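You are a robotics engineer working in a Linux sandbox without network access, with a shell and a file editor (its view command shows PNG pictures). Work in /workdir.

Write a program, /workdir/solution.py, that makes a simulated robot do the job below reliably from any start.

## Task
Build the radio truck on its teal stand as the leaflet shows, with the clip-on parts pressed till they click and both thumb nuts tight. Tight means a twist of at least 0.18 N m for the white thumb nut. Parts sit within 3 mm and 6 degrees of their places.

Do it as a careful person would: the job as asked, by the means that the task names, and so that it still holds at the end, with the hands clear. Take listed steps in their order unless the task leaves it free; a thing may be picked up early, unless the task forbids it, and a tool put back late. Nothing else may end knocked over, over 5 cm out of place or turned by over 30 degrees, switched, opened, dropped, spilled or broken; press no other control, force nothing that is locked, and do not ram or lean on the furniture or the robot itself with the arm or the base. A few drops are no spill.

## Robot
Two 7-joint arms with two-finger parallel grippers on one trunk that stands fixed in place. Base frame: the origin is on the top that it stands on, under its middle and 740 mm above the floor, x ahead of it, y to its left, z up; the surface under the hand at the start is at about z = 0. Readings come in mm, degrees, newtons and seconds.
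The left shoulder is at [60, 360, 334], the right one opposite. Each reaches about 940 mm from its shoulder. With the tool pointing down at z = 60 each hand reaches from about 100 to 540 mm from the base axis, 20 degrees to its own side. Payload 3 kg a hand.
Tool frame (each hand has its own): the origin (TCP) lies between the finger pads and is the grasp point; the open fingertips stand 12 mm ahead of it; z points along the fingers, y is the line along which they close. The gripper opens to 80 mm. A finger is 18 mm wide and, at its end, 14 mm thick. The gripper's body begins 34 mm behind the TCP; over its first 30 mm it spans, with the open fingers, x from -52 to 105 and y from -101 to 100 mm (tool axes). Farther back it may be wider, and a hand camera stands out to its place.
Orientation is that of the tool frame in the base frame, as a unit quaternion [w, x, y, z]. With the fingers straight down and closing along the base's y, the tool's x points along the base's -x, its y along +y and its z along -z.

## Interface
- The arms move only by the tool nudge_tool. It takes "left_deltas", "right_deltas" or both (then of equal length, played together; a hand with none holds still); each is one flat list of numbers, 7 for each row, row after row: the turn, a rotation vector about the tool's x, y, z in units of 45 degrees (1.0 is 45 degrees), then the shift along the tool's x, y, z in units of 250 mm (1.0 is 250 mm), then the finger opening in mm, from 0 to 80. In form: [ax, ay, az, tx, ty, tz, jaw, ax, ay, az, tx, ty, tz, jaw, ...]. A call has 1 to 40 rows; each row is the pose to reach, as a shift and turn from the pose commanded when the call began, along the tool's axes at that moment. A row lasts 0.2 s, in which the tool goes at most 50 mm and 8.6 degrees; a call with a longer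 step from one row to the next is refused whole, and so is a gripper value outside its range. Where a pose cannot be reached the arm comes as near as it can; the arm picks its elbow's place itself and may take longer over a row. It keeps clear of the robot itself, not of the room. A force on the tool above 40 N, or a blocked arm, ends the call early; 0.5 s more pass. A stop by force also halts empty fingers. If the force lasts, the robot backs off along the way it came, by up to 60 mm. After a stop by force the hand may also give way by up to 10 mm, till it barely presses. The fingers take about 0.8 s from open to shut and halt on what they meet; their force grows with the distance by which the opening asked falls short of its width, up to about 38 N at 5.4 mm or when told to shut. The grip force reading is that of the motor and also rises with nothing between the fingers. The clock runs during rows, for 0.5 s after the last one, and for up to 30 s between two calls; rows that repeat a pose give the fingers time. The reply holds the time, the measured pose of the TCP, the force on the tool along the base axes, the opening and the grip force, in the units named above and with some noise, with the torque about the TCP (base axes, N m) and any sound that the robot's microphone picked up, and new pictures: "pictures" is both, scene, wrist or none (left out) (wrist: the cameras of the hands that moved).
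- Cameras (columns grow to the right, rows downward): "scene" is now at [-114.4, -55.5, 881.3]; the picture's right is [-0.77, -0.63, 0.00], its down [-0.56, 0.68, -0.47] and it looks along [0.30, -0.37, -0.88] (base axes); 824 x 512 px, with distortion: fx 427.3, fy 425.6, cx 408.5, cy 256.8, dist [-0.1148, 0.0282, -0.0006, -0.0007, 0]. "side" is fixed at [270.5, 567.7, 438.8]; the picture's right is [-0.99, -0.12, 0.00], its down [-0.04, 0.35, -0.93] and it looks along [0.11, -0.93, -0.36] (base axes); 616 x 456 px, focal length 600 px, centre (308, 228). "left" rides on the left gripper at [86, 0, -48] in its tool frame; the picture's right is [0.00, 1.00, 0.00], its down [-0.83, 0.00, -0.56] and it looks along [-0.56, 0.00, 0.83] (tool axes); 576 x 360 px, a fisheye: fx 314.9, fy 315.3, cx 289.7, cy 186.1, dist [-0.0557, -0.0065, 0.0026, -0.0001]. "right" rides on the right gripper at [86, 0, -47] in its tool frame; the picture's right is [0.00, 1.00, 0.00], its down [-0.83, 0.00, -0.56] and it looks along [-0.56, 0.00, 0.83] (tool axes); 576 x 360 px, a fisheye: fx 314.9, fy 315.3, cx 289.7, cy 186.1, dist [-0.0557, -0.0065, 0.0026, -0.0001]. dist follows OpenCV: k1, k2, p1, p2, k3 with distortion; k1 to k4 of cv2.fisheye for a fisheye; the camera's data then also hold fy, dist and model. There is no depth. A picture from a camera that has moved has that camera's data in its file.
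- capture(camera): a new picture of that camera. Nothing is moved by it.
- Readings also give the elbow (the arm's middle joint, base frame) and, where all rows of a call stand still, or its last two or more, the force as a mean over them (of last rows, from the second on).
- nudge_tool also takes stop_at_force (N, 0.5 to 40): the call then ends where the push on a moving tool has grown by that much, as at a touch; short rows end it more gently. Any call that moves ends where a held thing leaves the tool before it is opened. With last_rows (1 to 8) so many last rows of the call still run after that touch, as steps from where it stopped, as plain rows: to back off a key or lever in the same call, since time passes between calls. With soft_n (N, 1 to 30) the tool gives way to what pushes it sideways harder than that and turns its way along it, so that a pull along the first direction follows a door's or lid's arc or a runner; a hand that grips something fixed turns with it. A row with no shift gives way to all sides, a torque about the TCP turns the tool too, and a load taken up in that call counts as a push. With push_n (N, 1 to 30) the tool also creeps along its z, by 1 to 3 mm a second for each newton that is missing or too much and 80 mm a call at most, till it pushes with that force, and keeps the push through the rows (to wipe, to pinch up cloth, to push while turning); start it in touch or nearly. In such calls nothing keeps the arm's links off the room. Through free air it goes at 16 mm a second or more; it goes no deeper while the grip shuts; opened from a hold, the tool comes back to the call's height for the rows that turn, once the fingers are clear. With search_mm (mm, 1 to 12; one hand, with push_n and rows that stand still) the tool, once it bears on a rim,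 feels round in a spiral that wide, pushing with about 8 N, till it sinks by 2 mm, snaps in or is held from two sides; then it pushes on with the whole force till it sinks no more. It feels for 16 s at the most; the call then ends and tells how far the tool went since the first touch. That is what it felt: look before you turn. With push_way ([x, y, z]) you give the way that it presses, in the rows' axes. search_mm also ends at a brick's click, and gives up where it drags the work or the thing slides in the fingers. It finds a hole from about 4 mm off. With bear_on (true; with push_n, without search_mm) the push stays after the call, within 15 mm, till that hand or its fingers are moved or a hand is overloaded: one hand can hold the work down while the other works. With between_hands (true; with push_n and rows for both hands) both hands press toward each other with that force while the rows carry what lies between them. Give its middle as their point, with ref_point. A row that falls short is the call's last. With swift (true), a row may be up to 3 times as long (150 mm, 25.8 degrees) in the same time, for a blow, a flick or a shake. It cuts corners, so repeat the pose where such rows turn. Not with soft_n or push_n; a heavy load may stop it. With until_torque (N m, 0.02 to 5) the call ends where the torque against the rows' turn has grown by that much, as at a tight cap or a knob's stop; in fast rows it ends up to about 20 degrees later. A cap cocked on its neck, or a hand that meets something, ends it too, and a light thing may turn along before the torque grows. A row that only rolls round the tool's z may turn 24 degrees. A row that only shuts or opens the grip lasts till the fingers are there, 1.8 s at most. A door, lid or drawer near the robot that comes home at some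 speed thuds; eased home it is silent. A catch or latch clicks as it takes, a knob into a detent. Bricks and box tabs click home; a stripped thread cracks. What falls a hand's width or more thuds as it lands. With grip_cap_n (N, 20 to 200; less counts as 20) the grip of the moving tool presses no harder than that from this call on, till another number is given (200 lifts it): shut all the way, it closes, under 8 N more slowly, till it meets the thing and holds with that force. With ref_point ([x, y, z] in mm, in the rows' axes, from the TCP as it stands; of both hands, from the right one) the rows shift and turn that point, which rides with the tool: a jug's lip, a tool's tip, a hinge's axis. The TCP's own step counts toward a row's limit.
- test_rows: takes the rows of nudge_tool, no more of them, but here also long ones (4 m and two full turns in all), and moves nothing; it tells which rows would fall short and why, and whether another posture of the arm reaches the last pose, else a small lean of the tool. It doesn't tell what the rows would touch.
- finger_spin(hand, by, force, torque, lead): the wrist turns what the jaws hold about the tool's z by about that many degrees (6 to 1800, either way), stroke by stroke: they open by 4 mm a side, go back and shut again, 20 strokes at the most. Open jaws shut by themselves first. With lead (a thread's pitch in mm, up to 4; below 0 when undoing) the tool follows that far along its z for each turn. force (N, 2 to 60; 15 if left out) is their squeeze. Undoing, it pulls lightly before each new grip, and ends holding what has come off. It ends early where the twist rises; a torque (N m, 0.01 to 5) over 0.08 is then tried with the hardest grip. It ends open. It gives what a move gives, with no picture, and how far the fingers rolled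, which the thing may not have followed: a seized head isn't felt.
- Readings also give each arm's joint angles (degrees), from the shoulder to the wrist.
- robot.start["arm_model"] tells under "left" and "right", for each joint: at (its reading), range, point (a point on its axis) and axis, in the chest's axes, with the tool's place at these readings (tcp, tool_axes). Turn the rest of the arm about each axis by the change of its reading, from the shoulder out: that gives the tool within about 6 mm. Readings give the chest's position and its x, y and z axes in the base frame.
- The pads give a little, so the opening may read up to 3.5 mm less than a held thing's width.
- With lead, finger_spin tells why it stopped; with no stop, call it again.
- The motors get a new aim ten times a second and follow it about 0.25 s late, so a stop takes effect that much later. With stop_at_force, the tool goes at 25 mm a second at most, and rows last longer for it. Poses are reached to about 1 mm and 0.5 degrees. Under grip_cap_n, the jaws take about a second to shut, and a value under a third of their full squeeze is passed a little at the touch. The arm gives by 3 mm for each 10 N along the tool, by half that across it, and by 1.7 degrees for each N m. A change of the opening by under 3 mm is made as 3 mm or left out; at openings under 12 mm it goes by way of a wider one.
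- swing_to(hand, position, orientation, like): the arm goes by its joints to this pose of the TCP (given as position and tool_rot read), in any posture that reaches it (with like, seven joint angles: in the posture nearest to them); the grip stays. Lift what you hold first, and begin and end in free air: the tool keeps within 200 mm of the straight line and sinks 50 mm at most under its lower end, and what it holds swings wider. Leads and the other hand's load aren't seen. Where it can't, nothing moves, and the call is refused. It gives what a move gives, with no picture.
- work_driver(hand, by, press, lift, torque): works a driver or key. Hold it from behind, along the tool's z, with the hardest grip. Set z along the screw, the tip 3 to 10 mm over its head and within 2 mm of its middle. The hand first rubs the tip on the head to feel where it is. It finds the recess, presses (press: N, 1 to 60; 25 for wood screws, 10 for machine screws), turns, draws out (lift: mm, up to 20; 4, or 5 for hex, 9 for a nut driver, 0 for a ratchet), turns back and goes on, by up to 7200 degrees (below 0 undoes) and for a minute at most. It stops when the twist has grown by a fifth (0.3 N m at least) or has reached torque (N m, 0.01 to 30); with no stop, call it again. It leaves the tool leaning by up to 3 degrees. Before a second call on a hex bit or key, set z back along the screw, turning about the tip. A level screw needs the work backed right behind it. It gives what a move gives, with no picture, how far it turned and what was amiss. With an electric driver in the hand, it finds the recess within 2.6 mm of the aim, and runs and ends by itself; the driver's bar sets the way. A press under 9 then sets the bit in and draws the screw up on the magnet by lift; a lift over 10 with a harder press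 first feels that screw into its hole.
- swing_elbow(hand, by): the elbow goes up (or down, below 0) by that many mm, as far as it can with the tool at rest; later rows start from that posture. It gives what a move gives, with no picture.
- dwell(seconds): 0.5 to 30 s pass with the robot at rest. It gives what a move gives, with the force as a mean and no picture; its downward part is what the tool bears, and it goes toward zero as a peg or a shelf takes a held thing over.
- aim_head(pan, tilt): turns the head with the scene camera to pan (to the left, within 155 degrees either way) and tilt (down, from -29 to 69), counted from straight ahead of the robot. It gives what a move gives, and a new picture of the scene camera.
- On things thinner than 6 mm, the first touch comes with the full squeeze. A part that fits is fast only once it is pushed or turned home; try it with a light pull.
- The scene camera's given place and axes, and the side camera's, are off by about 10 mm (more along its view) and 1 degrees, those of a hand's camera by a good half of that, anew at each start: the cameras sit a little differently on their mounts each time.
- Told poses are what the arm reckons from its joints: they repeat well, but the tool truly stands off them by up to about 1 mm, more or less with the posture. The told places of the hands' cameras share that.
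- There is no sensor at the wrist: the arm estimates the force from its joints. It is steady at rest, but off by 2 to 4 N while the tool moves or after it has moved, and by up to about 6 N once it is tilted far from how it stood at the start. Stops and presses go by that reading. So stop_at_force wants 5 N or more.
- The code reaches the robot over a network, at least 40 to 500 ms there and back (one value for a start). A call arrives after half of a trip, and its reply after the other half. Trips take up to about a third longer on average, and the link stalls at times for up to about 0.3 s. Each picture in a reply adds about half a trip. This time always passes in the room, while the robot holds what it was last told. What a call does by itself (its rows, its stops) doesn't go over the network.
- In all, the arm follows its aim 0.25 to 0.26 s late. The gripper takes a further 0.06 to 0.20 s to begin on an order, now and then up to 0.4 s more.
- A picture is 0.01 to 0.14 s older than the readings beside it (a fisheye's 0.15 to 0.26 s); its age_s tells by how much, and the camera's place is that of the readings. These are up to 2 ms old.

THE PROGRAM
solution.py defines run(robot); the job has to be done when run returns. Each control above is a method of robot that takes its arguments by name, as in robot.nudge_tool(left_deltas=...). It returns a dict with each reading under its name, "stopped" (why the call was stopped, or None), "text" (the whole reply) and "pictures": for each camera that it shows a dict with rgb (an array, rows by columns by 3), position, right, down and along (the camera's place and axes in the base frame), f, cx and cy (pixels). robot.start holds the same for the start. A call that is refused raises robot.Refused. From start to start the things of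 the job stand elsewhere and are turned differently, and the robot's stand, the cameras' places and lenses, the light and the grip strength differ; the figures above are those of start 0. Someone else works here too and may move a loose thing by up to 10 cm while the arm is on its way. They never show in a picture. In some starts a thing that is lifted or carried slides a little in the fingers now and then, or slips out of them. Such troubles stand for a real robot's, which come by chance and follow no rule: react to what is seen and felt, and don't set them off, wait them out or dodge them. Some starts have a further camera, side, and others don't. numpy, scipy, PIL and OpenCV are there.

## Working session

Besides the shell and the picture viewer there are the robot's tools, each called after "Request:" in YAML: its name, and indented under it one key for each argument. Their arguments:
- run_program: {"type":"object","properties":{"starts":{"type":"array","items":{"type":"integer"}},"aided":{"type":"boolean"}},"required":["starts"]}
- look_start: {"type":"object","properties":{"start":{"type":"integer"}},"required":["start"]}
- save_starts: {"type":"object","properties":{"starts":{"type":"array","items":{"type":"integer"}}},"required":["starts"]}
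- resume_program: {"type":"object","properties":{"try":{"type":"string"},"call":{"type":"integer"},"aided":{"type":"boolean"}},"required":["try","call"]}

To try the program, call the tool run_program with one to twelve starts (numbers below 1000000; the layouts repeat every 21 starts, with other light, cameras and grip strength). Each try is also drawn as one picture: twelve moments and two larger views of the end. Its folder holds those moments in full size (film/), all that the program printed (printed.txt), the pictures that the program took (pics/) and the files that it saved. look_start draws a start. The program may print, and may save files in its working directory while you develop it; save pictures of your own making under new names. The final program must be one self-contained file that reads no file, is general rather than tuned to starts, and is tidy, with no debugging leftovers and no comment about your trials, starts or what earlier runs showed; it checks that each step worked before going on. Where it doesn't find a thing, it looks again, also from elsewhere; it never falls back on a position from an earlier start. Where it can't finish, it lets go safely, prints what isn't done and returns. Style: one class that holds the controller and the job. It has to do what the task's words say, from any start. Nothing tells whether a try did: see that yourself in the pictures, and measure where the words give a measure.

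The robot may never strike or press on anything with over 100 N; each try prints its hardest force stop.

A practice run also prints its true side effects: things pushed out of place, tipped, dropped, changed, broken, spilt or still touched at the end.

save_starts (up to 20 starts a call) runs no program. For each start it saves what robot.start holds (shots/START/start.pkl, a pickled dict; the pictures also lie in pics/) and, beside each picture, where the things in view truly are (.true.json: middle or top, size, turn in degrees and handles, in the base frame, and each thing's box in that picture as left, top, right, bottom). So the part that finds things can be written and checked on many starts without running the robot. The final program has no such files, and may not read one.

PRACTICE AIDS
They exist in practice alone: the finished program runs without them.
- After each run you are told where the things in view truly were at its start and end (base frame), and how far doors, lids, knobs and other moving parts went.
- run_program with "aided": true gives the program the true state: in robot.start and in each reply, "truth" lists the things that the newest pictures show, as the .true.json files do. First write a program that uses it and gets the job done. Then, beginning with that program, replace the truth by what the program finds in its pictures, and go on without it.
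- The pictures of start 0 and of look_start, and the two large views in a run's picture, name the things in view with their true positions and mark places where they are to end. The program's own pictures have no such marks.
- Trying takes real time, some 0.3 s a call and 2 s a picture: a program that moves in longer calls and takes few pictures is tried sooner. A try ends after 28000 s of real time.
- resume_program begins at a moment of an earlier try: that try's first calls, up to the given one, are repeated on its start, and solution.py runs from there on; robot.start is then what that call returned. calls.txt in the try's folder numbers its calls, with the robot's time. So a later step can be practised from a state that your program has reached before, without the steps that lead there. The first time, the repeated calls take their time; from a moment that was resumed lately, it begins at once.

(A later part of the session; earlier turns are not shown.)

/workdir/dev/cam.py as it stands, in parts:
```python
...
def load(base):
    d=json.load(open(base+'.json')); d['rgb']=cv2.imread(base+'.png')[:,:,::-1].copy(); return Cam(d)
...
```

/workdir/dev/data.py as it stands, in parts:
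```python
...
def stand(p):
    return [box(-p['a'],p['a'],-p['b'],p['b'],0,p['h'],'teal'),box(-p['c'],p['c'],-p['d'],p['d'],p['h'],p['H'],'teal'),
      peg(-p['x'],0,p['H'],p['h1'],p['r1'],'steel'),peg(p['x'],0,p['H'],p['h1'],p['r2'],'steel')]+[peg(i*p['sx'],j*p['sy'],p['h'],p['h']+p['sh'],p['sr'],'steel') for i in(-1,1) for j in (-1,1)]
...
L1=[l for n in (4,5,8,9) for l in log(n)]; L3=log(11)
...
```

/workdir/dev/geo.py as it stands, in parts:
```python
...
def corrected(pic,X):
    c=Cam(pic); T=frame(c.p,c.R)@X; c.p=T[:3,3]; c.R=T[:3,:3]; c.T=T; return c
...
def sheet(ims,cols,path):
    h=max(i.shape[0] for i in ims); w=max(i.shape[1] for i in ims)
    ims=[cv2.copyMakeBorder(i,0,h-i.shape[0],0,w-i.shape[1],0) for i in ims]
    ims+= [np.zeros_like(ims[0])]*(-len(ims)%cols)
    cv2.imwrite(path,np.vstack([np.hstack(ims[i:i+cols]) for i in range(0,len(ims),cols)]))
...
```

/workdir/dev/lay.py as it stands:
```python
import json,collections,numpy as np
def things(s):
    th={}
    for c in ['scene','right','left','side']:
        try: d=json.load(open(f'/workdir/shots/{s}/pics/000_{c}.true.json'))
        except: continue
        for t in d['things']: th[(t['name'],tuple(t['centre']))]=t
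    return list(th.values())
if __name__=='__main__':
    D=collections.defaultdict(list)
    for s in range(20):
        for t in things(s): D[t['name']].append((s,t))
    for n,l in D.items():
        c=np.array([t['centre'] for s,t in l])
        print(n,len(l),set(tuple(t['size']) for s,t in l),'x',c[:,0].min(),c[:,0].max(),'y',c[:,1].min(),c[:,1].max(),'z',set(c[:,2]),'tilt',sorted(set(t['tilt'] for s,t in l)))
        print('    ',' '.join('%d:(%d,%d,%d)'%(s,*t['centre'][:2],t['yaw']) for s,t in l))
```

View /workdir/m1.png

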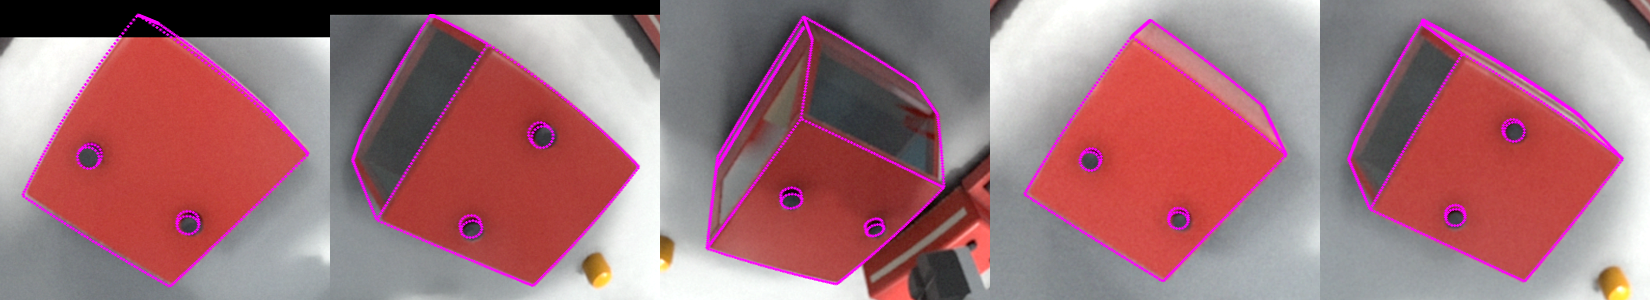

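View /workdir/m2.png

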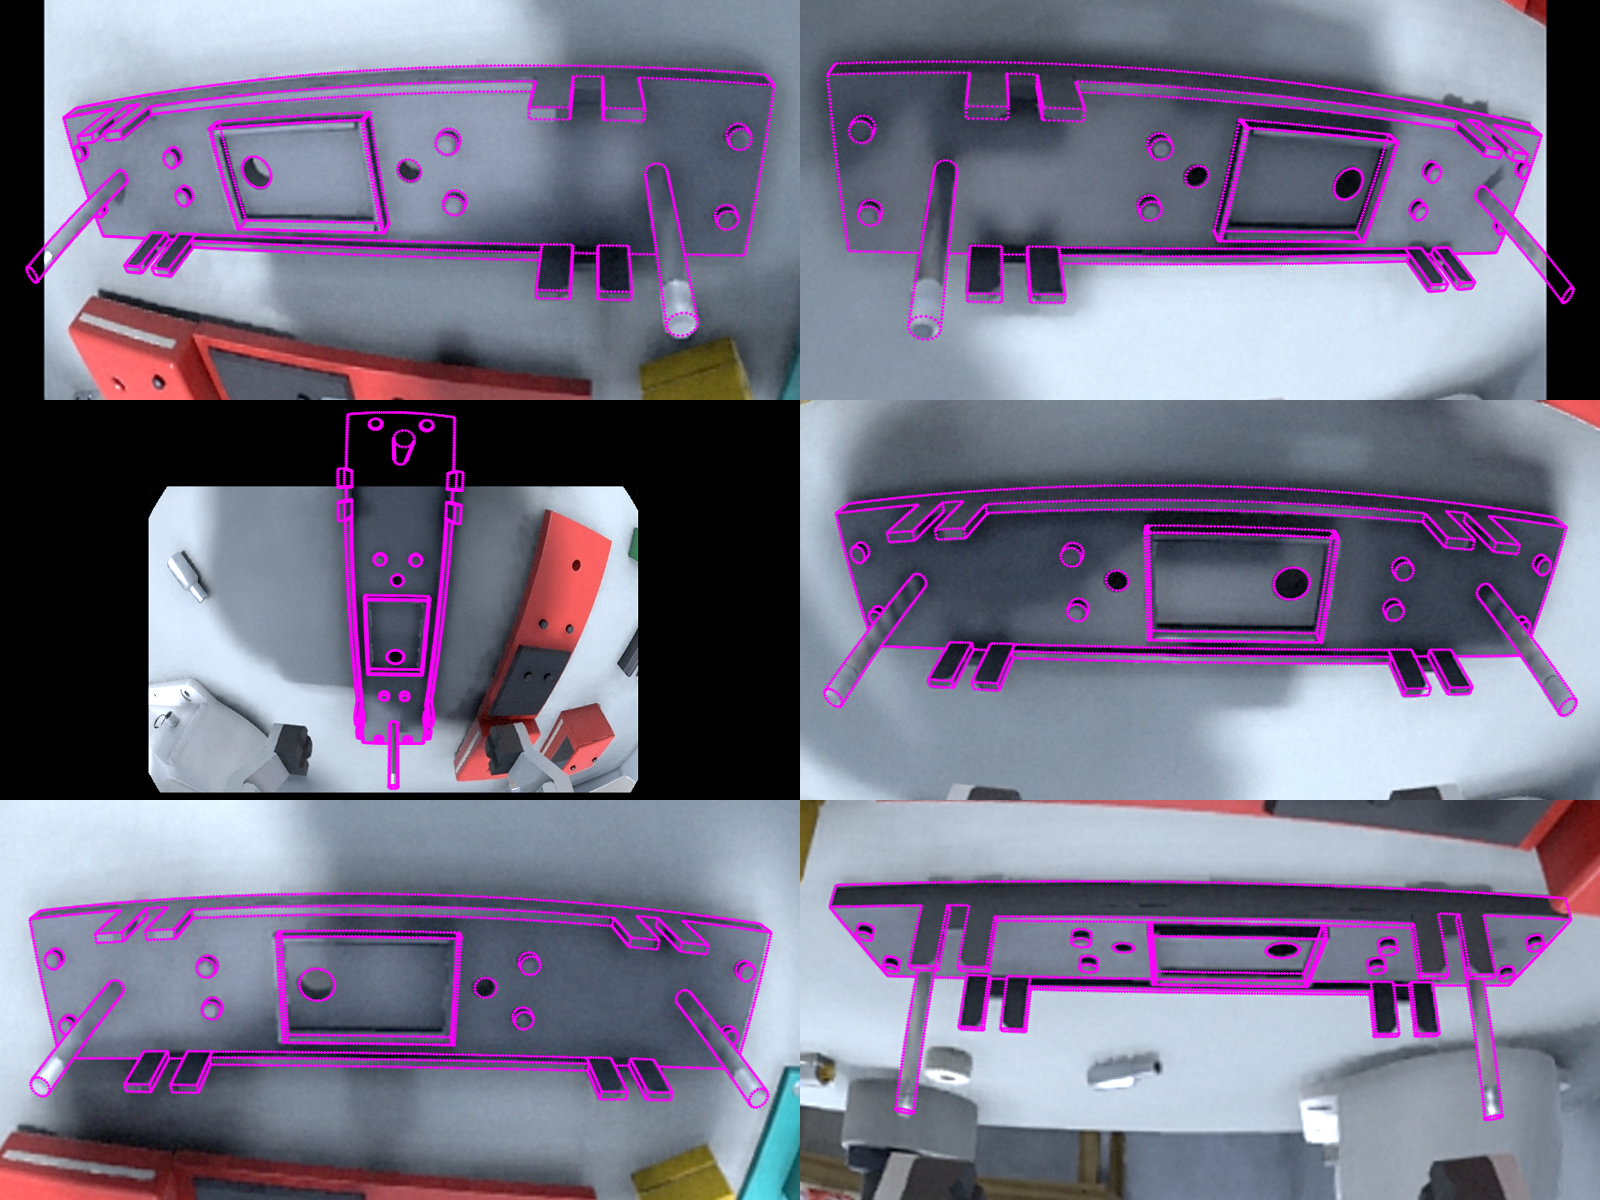

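View /workdir/m3.png

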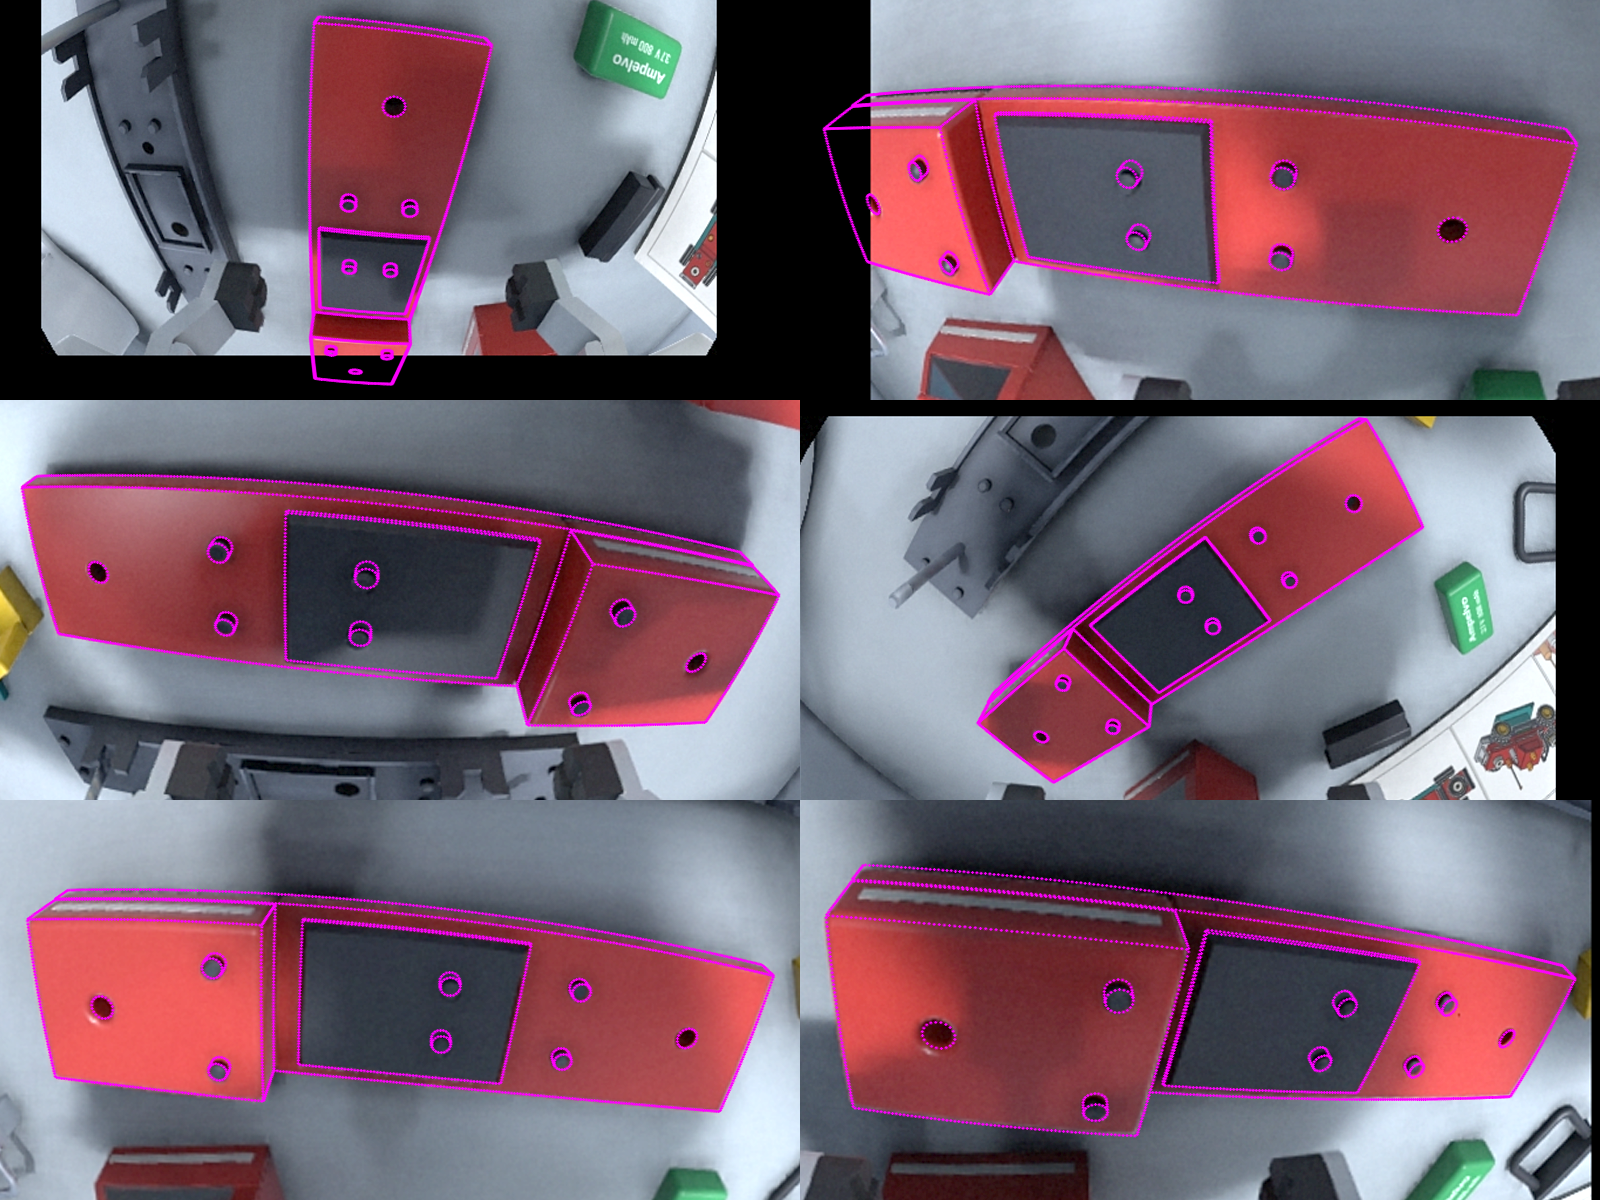

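```bash
cd /workdir
cat dev/par.json; python - <<'EOF'
import pickle,numpy as np
s=pickle.load(open('/workdir/shots/3/start.pkl','rb'))
print(s.keys())
for h in('left','right'):
    m=s['arm_model'][h]
    for k in m: print(h,k,np.round(m[k],2).tolist())
print({k:(v if k!='rgb' else None) for k,v in s['pictures']['left'].items()})
print(s['text'][:1500])
EOF
python - <<'EOF'
import sys; sys.path.insert(0,'/workdir/dev')
from lay import things
for t in things(3): print(t['name'],t['centre'],t['yaw'],t['tilt'])
EOF
```

```text
{"bumper": {"a": 7.93, "b": 26.07, "h": 12.41, "x": 15.68, "B": 28.87, "z0": -1.39, "H": 11.78, "l0": 15.65, "l1": 26.5, "lz0": 1.15, "lz1": 8.22}, "seat": {"a": 12.83, "b": 16.94, "h": 11.48, "x0": -12.45, "x1": -4.53, "x2": -14.78, "x3": -9.13, "H": 31.65, "B": 16.51}, "motor": {"a": 8.57, "b": 13.33, "h": 4.96, "y0": -12.69, "y1": -7.7, "y2": 11.55, "y3": 11.57, "y4": 19.57, "r": 8.38, "z": 10.96, "g": 5.42}, "receiver": {"a": 10.68, "b": 15.63, "h": 16.05, "c": 7.2, "y": -0.21, "d": 6.03, "w": 1.1}, "battery": {"a": 22.55, "b": 13.01, "h": 14.74}, "nut": {"h": 13.27, "r": 12.96, "r2": 4.94, "r3": 3.11}, "wheel": {"z0": 3.47, "z1": 14.11, "h": 15.0, "r": 27.02, "rs": 26.2, "h1": 18.11, "r1": 16.35, "h2": 18.13, "r3": 3.62}, "beacon": {"h": 11.89, "H": 15.28, "r": 7.46, "r2": 6.05}, "aerial": {"h": 17.39, "r": 6.83, "h1": 82.53, "r1": 1.22, "H": 90.75, "r2": 2.83}, "axle": {"y0": 26.76, "r": 3.01, "z": 27.52, "y1": 32.14, "y2": 35.13, "y3": 51.19, "y4": 54.03, "R": 27.76, "rs": 23.91, "rr": 16.94, "c0": 3.13, "c1": 9.23, "g0": 14.43, "g1": 19.18, "g": 8.6}, "bull": {"a": 8.87, "b": 25.77, "h": 8.09, "x": 16.96, "B": 28.35, "z0": -0.77, "H": 12.09, "hx": 13.15, "hy": 17.17, "hz": 34.93, "r": 2.45, "ox": -0.01, "oy": 11.92, "orad": 3.09}, "exhaust":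 {"h": 26.45, "h2": 28.83, "H": 41.85, "r": 6.95, "r2": 4.13}, "cab": {"a": 34.73, "b": 26.79, "h1": 22.55, "x": 23.25, "H": 48.63, "sx": 0.2, "sy": 15.67, "sz": 51.08, "sr": 2.88, "s0": -33.63, "s1": 33.13, "sz0": 8.21, "sz1": 8.21}, "chassis": {"a": 117.83, "b": 25.85, "h": 8.02, "px": 89.98, "pz": 64.26, "pr": 2.84, "mx": -57.61, "my": 7.02, "sz": 11.18, "sr": 2.93, "rx": 37.04, "ry": 9.02, "lx": 59.98, "ly": 23.22, "lz": 11.75, "t0": -35.38, "t1": 16.2, "ty": 17.07, "tY": 17.08, "tz": 12.87, "tw": 0.66, "bx": 110.02, "by": 12.0, "cx": 72.0, "c0": 3.49, "c1": 12.02, "cy": 23.08, "cz": 27.74, "hx": 24.94, "r1": 5.26, "r2": 3.29}, "body": {"x0": -115.49, "x1": 113.09, "b": 27.56, "h": 8.63, "k0": -30.6, "k1": 32.77, "kb": 23.55, "kz": 9.94, "h0": 40.84, "hb": 27.22, "H": 25.47, "hx": 89.82, "hr": 3.68, "rx": -47.86, "ry": 11.95, "sh": 3.58, "sr": 2.8, "sx": -9.56, "sy": 9.41, "ex": 53.24, "ey": 15.95}}dict_keys(['stopped', 'text', 'clock', 'left_position', 'left_tool_rot', 'left_contact_force', 'left_moment', 'left_gripper_width', 'left_grasp_force', 'left_joint angles', 'left_elbow', 'right_position', 'right_tool_rot', 'right_contact_force', 'right_moment', 'right_gripper_width', 'right_grasp_force', 'right_joint angles', 'right_elbow', 'chest position', 'chest axes', 'head pan, tilt', 'pictures', 'arm_model'])
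left at [33.98, 15.44, 4.31, 109.21, -1.46, 55.39, 38.84]
left range [[-164.0, 164.0], [-99.0, 99.0], [-164.0, 164.0], [6.0, 174.0], [-164.0, 164.0], [-33.0, 179.0], [-209.0, 119.0]]
left point [[60.0, 360.0, 0.0], [60.0, 360.0, 0.0], [129.8, 313.0, 304.6], [192.0, 263.5, 282.7], [475.6, 37.1, 132.6], [475.6, 37.1, 132.6], [544.1, -18.2, 25.6]]
left axis [[0.0, 0.0, -1.0], [0.56, 0.83, 0.0], [-0.22, 0.15, -0.96], [0.62, 0.79, -0.02], [-0.64, 0.52, 0.57], [0.63, 0.78, 0.0], [-0.0, -0.0, 1.0]]
truck chassis [255.0, -206.0, 33.0] 89.0 0
truck battery [454.0, -135.0, 9.0] 172.0 0
plain axle [510.0, 281.0, 27.0] 166.0 0
geared axle [220.0, 255.0, 27.0] 111.0 0
truck body [352.0, -249.0, 18.0] -96.0 0
spare wheel [393.0, 221.0, 9.0] 73.0 0
truck motor [87.0, 35.0, 10.0] -165.0 0
radio receiver [471.0, 98.0, 8.0] -148.0 0
truck bumper [488.0, -226.0, 7.0] 163.0 0
bull bar [422.0, -440.0, 13.0] 18.0 90
white thumb nut [113.0, -71.0, 7.0] -133.0 0
white thumb nut [388.0, 154.0, 7.0] 152.0 0
truck seat [339.0, -95.0, 17.0] 25.0 0
roll bar [452.0, -49.0, 6.0] -119.0 97
truck aerial [359.0, 88.0, 46.0] -95.0 0
exhaust stack [112.0, -168.0, 7.0] -55.0 90Traceback (most recent call last):
  File "<stdin>", line 6, in <module>
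    return _wrapfunc(a, 'round', decimals=decimals, out=out)
    return _wrapit(obj, method, *args, **kwds)
    result = getattr(arr, method)(*args, **kwds)
numpy._core._exceptions._UFuncOutputCastingError: Cannot cast ufunc 'multiply' output from dtype('float64') to dtype('bool') with casting rule 'same_kind'
```

```bash
cd /workdir/dev; cat > t_j.py <<'EOF'
from data import *
ls=[l for l in L1 if l['tag']=='jaw']
print([(l['key'],l.get('w')) for l in ls])
ims=[cv2.resize(np.clip(255*(l['pic']['rgb'][230:,:,::-1]/230.)**0.6,0,255).astype(np.uint8),None,fx=2.5,fy=2.5,interpolation=cv2.INTER_CUBIC) for l in ls[:5:2]]
sheet(ims,1,'../m1.png')
EOF
python t_j.py
```

```text
[('left1', 60.1), ('left1', 40.0), ('left1', 20.0), ('left1', 0.0), ('left1', 79.8), ('right1', 60.1), ('right1', 40.0), ('right1', 20.0), ('right1', 0.0), ('right1', 79.6)]
```

View /workdir/m1.png

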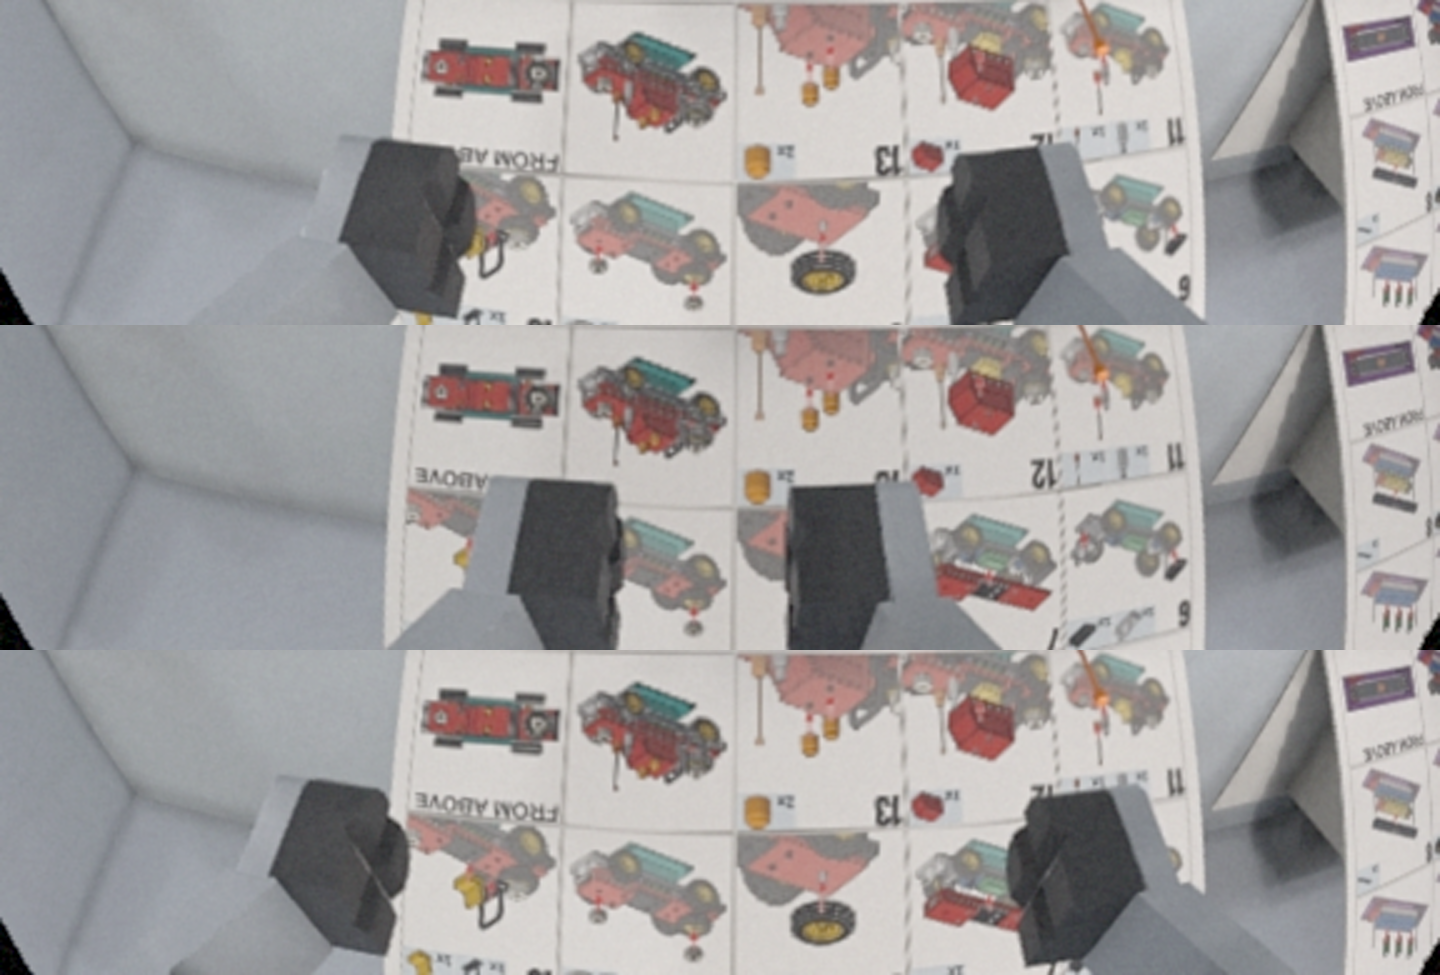

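```bash
mkdir -p /workdir/src; cd /workdir/src; cat > 10_geo.py <<'EOF'
"""Builds the radio truck on its stand. Lengths are in mm, angles in degrees, forces in N."""
from types import SimpleNamespace as Record

import cv2
import numpy as np
from numpy.linalg import inv, norm
from scipy.optimize import least_squares
from scipy.spatial import ConvexHull
from scipy.spatial.transform import Rotation


# ---------------------------------------------------------------- frames and solids

def shift(x=0.0, y=0.0, z=0.0):
    frame = np.eye(4)
    frame[:3, 3] = x, y, z
    return frame


def twist(vector):
    """The frame for a shift and a rotation vector."""
    frame = shift(*vector[:3])
    frame[:3, :3] = cv2.Rodrigues(np.radians(np.array(vector[3:6], float)))[0]
    return frame


def untwist(frame):
    return np.r_[frame[:3, 3], Rotation.from_matrix(frame[:3, :3]).as_rotvec(degrees=True)]


def turn(axis, angle):
    return twist([0, 0, 0] + [angle * (name == axis) for name in "xyz"])


def moved(frame, step):
    """The frame after a shift and a turn about its own origin, both along the base axes."""
    result = twist(step) @ shift(*-frame[:3, 3]) @ frame
    result[:3, 3] += frame[:3, 3]
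    return result


def apply(frame, points):
    return np.asarray(points, float) @ frame[:3, :3].T + frame[:3, 3]


def unit(vectors):
    return vectors / (norm(vectors, axis=-1, keepdims=True) + 1e-12)


def apart(one, other):
    """Distance and angle between two frames."""
    step = untwist(inv(one) @ other)
    return norm(step[:3]), norm(step[3:])


def box(x0, x1, y0, y1, z0, z1, colour):
    return np.array([[x, y, z] for x in (x0, x1) for y in (y0, y1) for z in (z0, z1)], float), colour


def slab(outline, y0, y1, colour):
    return np.array([[x, y, z] for x, z in outline for y in (y0, y1)], float), colour


def rod(start, end, radius, colour, end_radius=None):
    start, end = np.array(start, float), np.array(end, float)
    along = unit(end - start)
    across = unit(np.cross(along, [1, 0, 0] if abs(along[0]) < 0.9 else [0, 1, 0]))
    sides = 16 if radius < 8 else 28
    angles = np.arange(sides) * 2 * np.pi / sides
    ring = np.outer(np.cos(angles), across) + np.outer(np.sin(angles), np.cross(along, across))
    ring *= 1 + 3.3 / sides ** 2
    return np.vstack([start + radius * ring, end + (end_radius or radius) * ring]), colour


def peg(x, y, z0, z1, radius, colour, end_radius=None):
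    return rod((x, y, z0), (x, y, z1), radius, colour, end_radius)


def disc(y0, y1, z, radius, colour, end_radius=None):
    return rod((0, y0, z), (0, y1, z), radius, colour, end_radius)


def make_shape(solids, spacing=1.5):
    """Face planes, points along the outer edges and points over the skin of a union of convex solids."""
    planes, edges, skin = [], [], []
    for index, (corners, _) in enumerate(solids):
        hull = ConvexHull(corners)
        faces = hull.equations
        planes.append(faces[np.unique(faces.round(4) + 0.0, axis=0, return_index=True)[1]])
        for face, neighbours in enumerate(hull.neighbors):
            a, b, c = corners[hull.simplices[face]]
            count = int(max(norm(b - a), norm(c - a), norm(c - b)) / 2.0) + 1
            u, v = np.nonzero(np.add.outer(np.arange(count + 1), np.arange(count + 1)) <= count)
            skin.append(a + np.outer(u / count, b - a) + np.outer(v / count, c - a))
            for opposite, other in enumerate(neighbours):
                if other > face and faces[face, :3] @ faces[other, :3] < 0.9999:
                    start, end = corners[np.delete(hull.simplices[face], opposite)]
                    count = max(1, round(norm(end - start) / spacing))
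                    rest = np.r_[unit(end - start), faces[face, :3], faces[other, :3], index]
                    points = start + np.outer((np.arange(count) + 0.5) / count, end - start)
                    edges.append(np.c_[points, np.tile(rest, (count, 1))])
    shape = Record(planes=np.vstack(planes), first=np.cumsum([0] + [len(p) for p in planes[:-1]]),
                   colours=np.array([colour for _, colour in solids]), corners=np.vstack([c for c, _ in solids]))
    edges, skin = np.vstack(edges), np.vstack(skin)
    points, left, right, owner = edges[:, :3], edges[:, 6:9], edges[:, 9:12], edges[:, 12].astype(int)
    inside = depths(shape, points)
    inside[np.arange(len(points)), owner] = 1
    keep = inside.min(1) > -0.05
    alike = shape.colours[owner][:, None] == shape.colours
    for one, other in ((left, right), (right, left)):
        flush = ((depths(shape, points + 0.3 * other - 0.1 * one) < 0) & alike).any(1)
        keep &= ~(flush & (depths(shape, points + 0.3 * other + 0.2 * one).min(1) > 0))
    shape.edges, shape.tangents, shape.left, shape.right = points[keep], edges[keep, 3:6], left[keep], right[keep]
    shape.sharp = (shape.left * shape.right).sum(1) < 0.85
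    skin = skin[np.unique((skin / 2.5).round(), axis=0, return_index=True)[1]]
    shape.skin = skin[depths(shape, skin).min(1) > -0.5]
    shape.middle = (shape.corners.min(0) + shape.corners.max(0)) / 2
    shape.radius = norm(shape.corners - shape.middle, axis=1).max()
    return shape


def depths(shape, points):
    """For each point and solid, how far the point is outside (below 0: inside)."""
    return np.maximum.reduceat(points @ shape.planes[:, :3].T + shape.planes[:, 3], shape.first, axis=1)


def cast(shape, origins, ways):
    """For each ray and solid, how far along the ray it enters and leaves."""
    slope = (ways @ shape.planes[:, :3].T).astype(np.float32)
    slope[abs(slope) < 1e-7] = 1e-7
    reach = -(np.atleast_2d(origins) @ shape.planes[:, :3].T + shape.planes[:, 3]).astype(np.float32) / slope
    return (np.maximum.reduceat(np.where(slope < 0, reach, -1e9), shape.first, axis=1),
            np.minimum.reduceat(np.where(slope > 0, reach, 1e9), shape.first, axis=1))


def hidden(shape, frame, points, eye):
    """Which points the shape, standing at the frame, hides from the eye."""
    points, eye = apply(inv(frame), points), apply(inv(frame), eye)
    ways = unit(eye - points)
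    near = np.flatnonzero(norm(np.cross(shape.middle - eye, ways), axis=1) < shape.radius)
    result = np.zeros(len(points), bool)
    if len(near):
        enter, leave = cast(shape, points[near], ways[near])
        before = enter < norm(eye - points[near], axis=1)[:, None]
        result[near] = ((leave - np.maximum(enter, 0) > 0.4) & before).any(1)
    return result


def outline(shape, frame, eye, most=700):
    """Points and directions (base frame) of the edges that the shape shows to the eye."""
    ways = apply(inv(frame), eye) - shape.edges
    left, right = (ways * shape.left).sum(1) > 0, (ways * shape.right).sum(1) > 0
    shown = np.flatnonzero((left ^ right) | (left & right & shape.sharp))
    shown = shown[np.unique(np.linspace(0, len(shown) - 1, most).astype(int))]
    points = apply(frame, shape.edges[shown])
    free = ~hidden(shape, frame, points, eye)
    return points[free], shape.tangents[shown[free]] @ frame[:3, :3].T

EOF
cat > 20_parts.py <<'EOF'

# ---------------------------------------------------------------- the kit (x to the truck's front, z up)

BOTH = (-1, 1)


def stud(x, y, z, colour="grey"):
    return peg(x, y, z, z + 3.6, 2.9, colour)


def hoop(x, y, z0, z1, radius, colour):
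    """Two legs and a top bar with rounded corners."""
    solids = [rod((x, 4 - y, z1), (x, y - 4, z1), radius, colour)]
    for s in BOTH:
        solids += [peg(x, s * y, z0, z1 - 4, radius, colour),
                   rod((x, s * (y + 0.2), z1 - 4.8), (x, s * (y - 4.8), z1 + 0.2), radius, colour)]
    return solids


def sockets(y):
    return [peg(0, s * y, -0.1, 1, 3.1, "hole") for s in BOTH]


def stand_solids():
    return ([box(-59.7, 59.7, -39.8, 39.8, 0, 5.6, "teal"), box(-41.7, 41.7, -18.8, 18.8, 5.6, 33, "teal"),
             peg(-25, 0, 33, 39.8, 4.9, "metal"), peg(25, 0, 33, 39.8, 2.9, "metal")]
            + [peg(s * 53, t * 33, 5.6, 6.6, 2.7, "metal") for s in BOTH for t in BOTH])


def chassis_solids():
    solids = [box(-117.9, 117.9, -25.9, 25.9, 0, 8, "grey"), peg(-25, 0, -0.1, 8.1, 5.3, "hole"),
              peg(25, 0, -0.1, 8.1, 3.3, "hole")]
    for s in BOTH:
        solids += [peg(s * 90, 0, 8, 64.5, 2.9, "metal"), stud(-57.6, s * 7, 8), stud(37, s * 9, 8),
                   box(-60, 60, s * 23.1, s * 25.9, 8, 12, "grey"), box(-36, 16.5, s * 14.3, s * 17, 8, 13, "grey"),
                   box(s * 23.8 - 9.7, s * 26.3 - 9.7, -17, 17, 8, 13, "grey")]
        for t in BOTH:
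            solids += [stud(s * 110, t * 12, 8)]
            solids += [box(s * 72 + u * 3.4, s * 72 + u * 12, t * 23.1, t * 25.9, 8, 27.8, "grey") for u in BOTH]
    return solids


def body_solids():
    solids = [box(-115.6, 113.4, -27.7, 27.7, 5, 13.8, "red"), box(-30.8, 32.8, -23.6, 23.6, 13.8, 15.5, "black"),
              box(41, 113.4, -27.7, 27.7, 13.8, 31, "red"), peg(-90, 0, 0, 13.9, 3.6, "hole"),
              peg(90, 0, 0, 31.1, 3.6, "hole")]
    for s in BOTH:
        solids += [stud(-48, s * 12, 13.8), stud(-9.6, s * 9, 15.5), stud(53.2, s * 16, 31)]
    return solids


def axle_solids(geared):
    solids = [disc(-27, 27, 0, 3, "metal")] + [disc(14.4, 19.2, 0, 8.5, "orange")] * geared
    for s in BOTH:
        solids += [disc(s * 35, s * 51.2, 0, 27.6, "black"), disc(s * 32.1, s * 35, 0, 23.9, "black", 27.6),
                   disc(s * 51.2, s * 54, 0, 27.6, "black", 23.9), disc(s * 31.8, s * 54.3, 0, 16.9, "yellow"),
                   disc(s * 26.8, s * 32, 0, 3.2, "yellow", 9.2)]
    return solids


SOLIDS = {
    "stand": stand_solids(),
    "chassis": chassis_solids(),
    "motor": [box(-8.8, 8.8, -13, 13, 0, 4.8, "metal"), disc(-7.8, 11.6, 11.2, 8.4, "metal"),
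              disc(-12.8, -7.8, 11.2, 8.4, "blue"), disc(12.4, 19.6, 11.2, 5.4, "brass")],
    "battery": [box(-22.6, 22.6, -13.1, 13.1, 0.4, 16.2, "green")],
    "receiver": [box(-10.8, 10.8, -15.8, 15.8, 0, 16, "blue")]
                + [box(-7.2, 7.2, y - 1.1, y + 1.1, 15, 16.2, "hole") for y in (-9, -3, 3, 9)] + sockets(9),
    "geared axle": axle_solids(True),
    "plain axle": axle_solids(False),
    "bumper": [box(-8, 8, -26, 26, 0, 12, "black"), box(-16.3, -8, -28.8, 28.8, 0, 12.6, "black")]
              + [box(-16.7, -15, s * 15.7, s * 26.3, 2.5, 9, "red") for s in BOTH] + sockets(12),
    "bull bar": [box(-8, 8, -25.9, 25.9, 0, 8, "metal"), box(8, 16.8, -28.6, 28.6, 0, 12.5, "metal")]
                + hoop(12.8, 17.1, 12.5, 35.3, 2.5, "metal") + sockets(12),
    "body": body_solids(),
    "spare wheel": [peg(0, 0, 3, 15, 26.8, "black"), peg(0, 0, 0, 3, 24, "black", 26.8),
                    peg(0, 0, 15, 17.9, 26.8, "black", 24), peg(0, 0, -0.1, 18.1, 16.4, "yellow"),
                    peg(0, 0, -0.2, 18.2, 3.6, "hole")],
    "nut": [peg(0, 0, 0, 13.6, 12.9, "white"), peg(0, 0, -0.1, 13.7, 4.9, "brass"), peg(0, 0, -0.2, 13.8, 3.1, "hole")],
    "roll bar": [box(-8.8, 8.8, -26.8, 26.8, 0, 7.9, "black")] + hoop(0, 22, 7.9, 55, 3.3, "black") + sockets(12),
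    "seat": [box(-12.9, 12.9, -16.9, 16.9, 0, 11.6, "yellow"),
             slab([(-12.5, 11.6), (-5, 11.6), (-8.8, 32), (-14.9, 32)], -16.6, 16.6, "yellow")] + sockets(9),
    "exhaust": [peg(0, 0, 0, 26.4, 7, "metal"), peg(0, 0, 26.4, 28.8, 7, "metal", 4.1), peg(0, 0, 28.8, 41.9, 4.1, "metal"),
                peg(0, 0, -0.1, 1, 3.1, "hole")],
    "aerial": [peg(0, 0, 0, 17.4, 6.9, "orange"), peg(0, 0, 17.4, 82.6, 1.3, "orange"), peg(0, 0, 82.6, 91.2, 2.9, "orange")],
    "cab": [slab([(-34.7, 0), (34.7, 0), (34.7, 22.5), (23.2, 48.3), (-34.7, 48.3)], -26.8, 26.8, "red")]
           + [stud(0, s * 15.8, 48.3) for s in BOTH],
    "beacon": [peg(0, 0, 0, 12, 7.3, "amber"), peg(0, 0, 12, 15.4, 7.3, "amber", 6)],
}


def finger_solids(opening):
    """The fingers in the tool frame, a little oversize, as they block the hand camera's view."""
    solids = []
    for s in BOTH:
        y0, y1 = s * (opening / 2 - 1.5), s * (opening / 2 + 15.5)
        solids += [box(-10.5, 10.5, y0, y1, -8, 13.5, "hand"),
                   (np.vstack([box(-11, 11, y0, y1, -6, -5, "")[0], box(-13, 13, y0, y1 + s * 18, -36, -22, "")[0]]), "hand")]
    return solids

EOF
cat > 30_vision.py <<'EOF'

# ---------------------------------------------------------------- pictures

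def make_view(picture, correction):
    """A picture with its lens and its camera's frame, as told and as corrected."""
    told = shift(*picture["position"])
    u, _, v = np.linalg.svd(np.array([picture["right"], picture["down"], picture["along"]], float).T)
    told[:3, :3] = u @ v
    rgb = np.asarray(picture["rgb"])
    smooth = cv2.GaussianBlur(rgb.astype(np.float32), (0, 0), 0.6)
    return Record(rgb=rgb, smooth=smooth, told=told, frame=told @ correction, blockers=[],
                  focal=np.array([picture["f"], picture.get("fy", picture["f"])]),
                  centre=np.array([picture["cx"], picture["cy"]]), bend=np.array(picture["dist"], float))


def bent(view, angle):
    k, square = view.bend, angle * angle
    return 1 + square * (k[0] + square * (k[1] + square * (k[2] + square * k[3])))


def project(view, points):
    """Pixels of points in a hand camera's fisheye picture."""
    local = (points - view.frame[:3, 3]) @ view.frame[:3, :3]
    radius = np.hypot(local[..., 0], local[..., 1]) + 1e-9
    angle = np.minimum(np.arctan2(radius, local[..., 2]), 1.45)
    return local[..., :2] * (angle * bent(view, angle) / radius)[..., None] * view.focal + view.centre


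def rays(view, pixels):
    flat = (np.asarray(pixels, float) - view.centre) / view.focal
    radius = norm(flat, axis=-1) + 1e-9
    angle = radius
    for _ in range(10):
        angle = radius / bent(view, angle)
    local = np.concatenate([flat * (np.sin(angle) / radius)[..., None], np.cos(angle)[..., None]], -1)
    return local @ view.frame[:3, :3].T


def on_level(view, pixels, height):
    ways = rays(view, pixels)
    return view.frame[:3, 3] + ways * ((height - view.frame[2, 3]) / ways[..., 2:])


def in_picture(view, pixels, margin=3):
    height, width = view.rgb.shape[:2]
    x, y = abs(pixels[..., 0] - width / 2), abs(pixels[..., 1] - height / 2)
    return (x < width / 2 - margin) & (y < height / 2 - margin) & (x * x + y * y < (0.545 * width - margin) ** 2)


def sample(image, pixels):
    pixels = np.asarray(pixels, np.float32)
    flat = pixels.reshape(-1, pixels.shape[-2], 2)
    values = cv2.remap(image, flat[..., 0], flat[..., 1], cv2.INTER_LINEAR, borderMode=cv2.BORDER_REPLICATE)
    return values.reshape(pixels.shape[:-1] + image.shape[2:])


def seen_edges(view, shape, frame, others=(), most=700):
    """The shape's edges that this picture shows past the fingers and the other (shape, frame) pairs."""
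    eye = view.frame[:3, 3]
    points, tangents = outline(shape, frame, eye, most)
    keep = np.flatnonzero(in_picture(view, project(view, points), 5))
    for other, place in list(view.blockers) + list(others):
        keep = keep[~hidden(other, place, points[keep], eye)]
    return points[keep], tangents[keep]


def find_edges(view, points, tangents, reach):
    """For each edge point: pixels to the picture's nearest edge, how sure that is, and pixels per mm of motion."""
    pixels = project(view, points)
    along = unit(project(view, points + 0.1 * tangents) - pixels)
    across = along[:, ::-1] * [-1, 1]
    gain = np.stack([((project(view, points + 0.05 * way) - pixels) * across).sum(1) / 0.05 for way in np.eye(3)], 1)
    steps = np.arange(-reach - 1, reach + 1.01, 0.5)
    line = pixels[:, None] + across[:, None] * steps[:, None]
    profile = sum(sample(view.smooth, line + k * along[:, None]) for k in (-1.2, 0, 1.2)) / 3
    slope = norm(profile[:, 2:] - profile[:, :-2], axis=2)
    middle = slope[:, 1:-1]
    merit = np.sqrt(middle) * (middle >= slope[:, :-2]) * (middle >= slope[:, 2:]) * np.exp(-(steps[2:-2] / reach) ** 2)
    best, rows = merit.argmax(1) + 1, np.arange(len(points))
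    before, peak, after = slope[rows, best - 1], slope[rows, best], slope[rows, best + 1]
    offset = steps[best + 1] + 0.25 * (before - after) / np.minimum(before - 2 * peak + after, -1e-6)
    found = (merit.max(1) > 0) & in_picture(view, pixels, reach + 2)
    return np.where(found, offset, 0), found * peak ** 2 / (peak ** 2 + 49), gain


def robust_step(slopes, offsets, weights, stiffness, pull, reach):
    """Least-squares step that discounts stray edges and is held back by a prior."""
    step = np.zeros(slopes.shape[1])
    for _ in range(6):
        weight = weights / (1 + ((offsets - slopes @ step) / max(0.5, reach / 4)) ** 2) ** 2
        step = np.linalg.solve(slopes.T @ (slopes * weight[:, None]) + stiffness,
                               slopes.T @ (weight * offsets) + stiffness @ pull)
    return step


def fit(views, members, frame, spread, axes=np.eye(3), others=(), reaches=(5, 3, 2, 2, 1.5)):
    """Moves a rigid group of (shape, offset) members till its edges lie on the pictures' edges.

    spread says how far the frame may be off, in shifts along and turns about the given axes."""
    basis = np.kron(np.eye(2), axes)
    stiffness = 3 * basis @ np.diag(np.array(spread, float) ** -2) @ basis.T
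    start, edges = frame, []
    for index, reach in enumerate(reaches):
        if index % 2 == 0:
            edges = []
            for view in views:
                for shape, offset in members:
                    rest = [(s, frame @ o) for s, o in members if o is not offset] + list(others)
                    points, tangents = seen_edges(view, shape, frame @ offset, rest)
                    if len(points):
                        edges.append((view, apply(inv(frame), points), tangents @ frame[:3, :3]))
        if not edges:
            return frame
        rows = []
        for view, points, tangents in edges:
            points = apply(frame, points)
            offsets, weights, gain = find_edges(view, points, tangents @ frame[:3, :3].T, reach)
            rows.append(np.c_[gain, np.radians(np.cross(points - frame[:3, 3], gain)), offsets, weights])
        rows = np.vstack(rows)
        pull = np.r_[start[:3, 3] - frame[:3, 3], untwist(start @ inv(frame))[3:]]
        frame = moved(frame, robust_step(rows[:, :6], rows[:, 6], rows[:, 7], stiffness, pull, reach))
    return frame

EOF
cat > 40_kin.py <<'EOF'

# ---------------------------------------------------------------- arm kinematics

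DOWN = np.diag([-1.0, 1.0, -1.0, 1.0])


def make_chain(start, hand):
    model = start["arm_model"][hand]
    axes, chest = np.array(start["chest axes"], float).T, np.array(start["chest position"], float)
    tool = shift(*(axes @ model["tcp"] + chest))
    tool[:3, :3] = Rotation.from_matrix(axes @ np.array(model["tool_axes"]).T).as_matrix()
    ways = unit(np.array(model["axis"]) @ axes.T)
    cross = np.array([np.cross(np.eye(3), way) for way in ways])
    return Record(at=np.array(model["at"]), limits=np.array(model["range"], float), axes=ways, tool=tool,
                  points=np.array(model["point"]) @ axes.T + chest, cross=cross, square=cross @ cross)


def links(chain, joints):
    """For each posture, how each link has moved from the model's posture."""
    angles = np.radians(np.atleast_2d(joints) - chain.at)[:, :, None, None]
    turns = np.eye(3) + np.sin(angles) * chain.cross + (1 - np.cos(angles)) * chain.square
    frames = np.zeros(turns.shape[:2] + (4, 4))
    frames[..., :3, :3], frames[..., 3, 3] = turns, 1
    frames[..., :3, 3] = chain.points - (turns @ chain.points[:, :, None])[..., 0]
    for joint in range(1, 7):
        frames[:, joint] = frames[:, joint - 1] @ frames[:, joint]
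    return frames


def tool_of(chain, joints):
    return links(chain, joints)[:, 6] @ chain.tool


def solve(chain, goals, joints, like=None, rounds=30, margin=3):
    """Joint angles for each goal from those given, drawn toward a posture if asked, and the miss in mm."""
    goals = np.reshape(goals, (-1, 4, 4))
    joints = np.array(np.broadcast_to(joints, (len(goals), 7)), float)
    for left in range(rounds, 0, -1):
        frames = links(chain, joints)
        tools = frames[:, 6] @ chain.tool
        ways = (frames[..., :3, :3] @ chain.axes[:, :, None])[..., 0]
        points = (frames[..., :3, :3] @ chain.points[:, :, None])[..., 0] + frames[..., :3, 3]
        slopes = np.concatenate([np.cross(ways, tools[:, None, :3, 3] - points) / 300, ways], 2)
        turns = Rotation.from_matrix(goals[:, :3, :3] @ tools[:, :3, :3].transpose(0, 2, 1)).as_rotvec()
        error = np.c_[(goals[:, :3, 3] - tools[:, :3, 3]) / 300, turns]
        pull = np.zeros_like(joints)
        if like is not None and left > 8:
            pull = np.radians(like - joints) * [0.06, 0.06, 0.6, 0.06, 0.09, 0.06, 0.02]
        normal = slopes.transpose(0, 2, 1) @ slopes + (0.02 if left > 8 else 1e-4) * np.eye(6)
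        rest = error - (pull[:, None] @ slopes)[:, 0]
        step = pull + (slopes @ np.linalg.solve(normal, rest[..., None]))[..., 0]
        step *= np.minimum(1, 0.5 / (abs(step).max(1) + 1e-9))[:, None]
        joints = np.clip(joints + np.degrees(step), chain.limits[:, 0] + margin, chain.limits[:, 1] - margin)
    return joints, 300 * norm(error, axis=1)


def upright_posture(chain, goals):
    """A posture with the elbow up that is near each goal."""
    goals = np.reshape(goals, (-1, 4, 4))
    wrist = goals[:, :3, 3] - 207 * goals[:, :3, 2] - chain.points[1]
    bearing = np.degrees(np.arctan2(wrist[:, 1], wrist[:, 0]))
    x, y = goals[:, :3, 0], goals[:, :3, 1]
    heading = np.degrees(np.arctan2(-x[:, 1] - y[:, 0], y[:, 1] - x[:, 0]))
    joints = np.tile([0.0, 10, 0, 125, 0, 40, 0], (len(goals), 1))
    joints[:, 0] = -bearing
    joints[:, 6] = (heading - bearing + 225) % 360 - 225
    return joints

EOF
cat > ../build.sh <<'EOF'
#!/bin/bash
cat /workdir/src/[0-9]*.py > /workdir/dev/sol.py
EOF
chmod +x ../build.sh; ../build.sh; cd ../dev; python -c "
import time,sol
t=time.time()
for k,v in sol.SOLIDS.items():
    s=sol.make_shape(v); print(k,len(s.edges),len(s.skin),len(s.planes),round(time.time()-t,2))
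t=time.time(); sol.make_shape(sol.finger_solids(30)); print(time.time()-t)
import pickle,numpy as np
s=pickle.load(open('/workdir/shots/3/start.pkl','rb'))
for h in ('left','right'):
    print({k:v for k,v in s['arm_model'][h].items() if k not in('at','range','point','axis')}); print(s['arm_model'][h]['range'],s['arm_model'][h]['axis'][0])
print({k:(v if k!='rgb' else None) for k,v in s['pictures']['left'].items()})
"
```

```text
stand 1360 5103 120 0.06
chassis 4042 6166 306 0.27
motor 664 494 84 0.29
battery 232 698 6 0.3
receiver 304 434 66 0.31
geared axle 3044 3956 324 0.5
plain axle 2952 3876 294 0.69
bumper 431 858 60 0.71
bull bar 1255 977 138 0.75
body 1742 6226 162 0.85
spare wheel 984 1565 138 0.92
nut 428 341 66 0.93
roll bar 1748 995 132 0.98
seat 386 829 48 1.0
exhaust 592 420 72 1.01
aerial 1104 377 54 1.04
cab 610 3078 43 1.06
beacon 256 167 36 1.06
0.011559009552001953
{'slides': [False, False, False, False, False, False, False], 'tcp': [544.2, -18.1, -74.4], 'tool_axes': [[-1.0, 0.0023, -0.0008], [0.0023, 1.0, 0.0007], [0.0008, 0.0007, -1.0]]}
[[-164.0, 164.0], [-99.0, 99.0], [-164.0, 164.0], [6.0, 174.0], [-164.0, 164.0], [-33.0, 179.0], [-209.0, 119.0]] [0.0, 0.0, -1.0]
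{'slides': [False, False, False, False, False, False, False], 'tcp': [368.1, -421.9, -80.1], 'tool_axes': [[-1.0, 0.0027, -0.0015], [0.0026, 1.0, 0.001], [0.0015, 0.001, -1.0]]}
[[-164.0, 164.0], [-99.0, 99.0], [-164.0, 164.0], [6.0, 174.0], [-164.0, 164.0], [-33.0, 179.0], [-209.0, 119.0]] [0.0, 0.0, 1.0]
{'position': array([458.7, -18. , 306.5]), 'right': array([ 1.4e-03,  1.0e+00, -4.0e-04]), 'down': array([ 0.8271, -0.001 ,  0.5622]), 'along': array([ 0.5622, -0.0011, -0.827 ]), 'f': 314.9, 'cx': 289.7, 'cy': 186.1, 'fy': 315.3, 'dist': array([-0.0557, -0.0065,  0.0026, -0.0001]), 'model': 'fisheye', 'age_s': 0.199, 'rgb': None}
```

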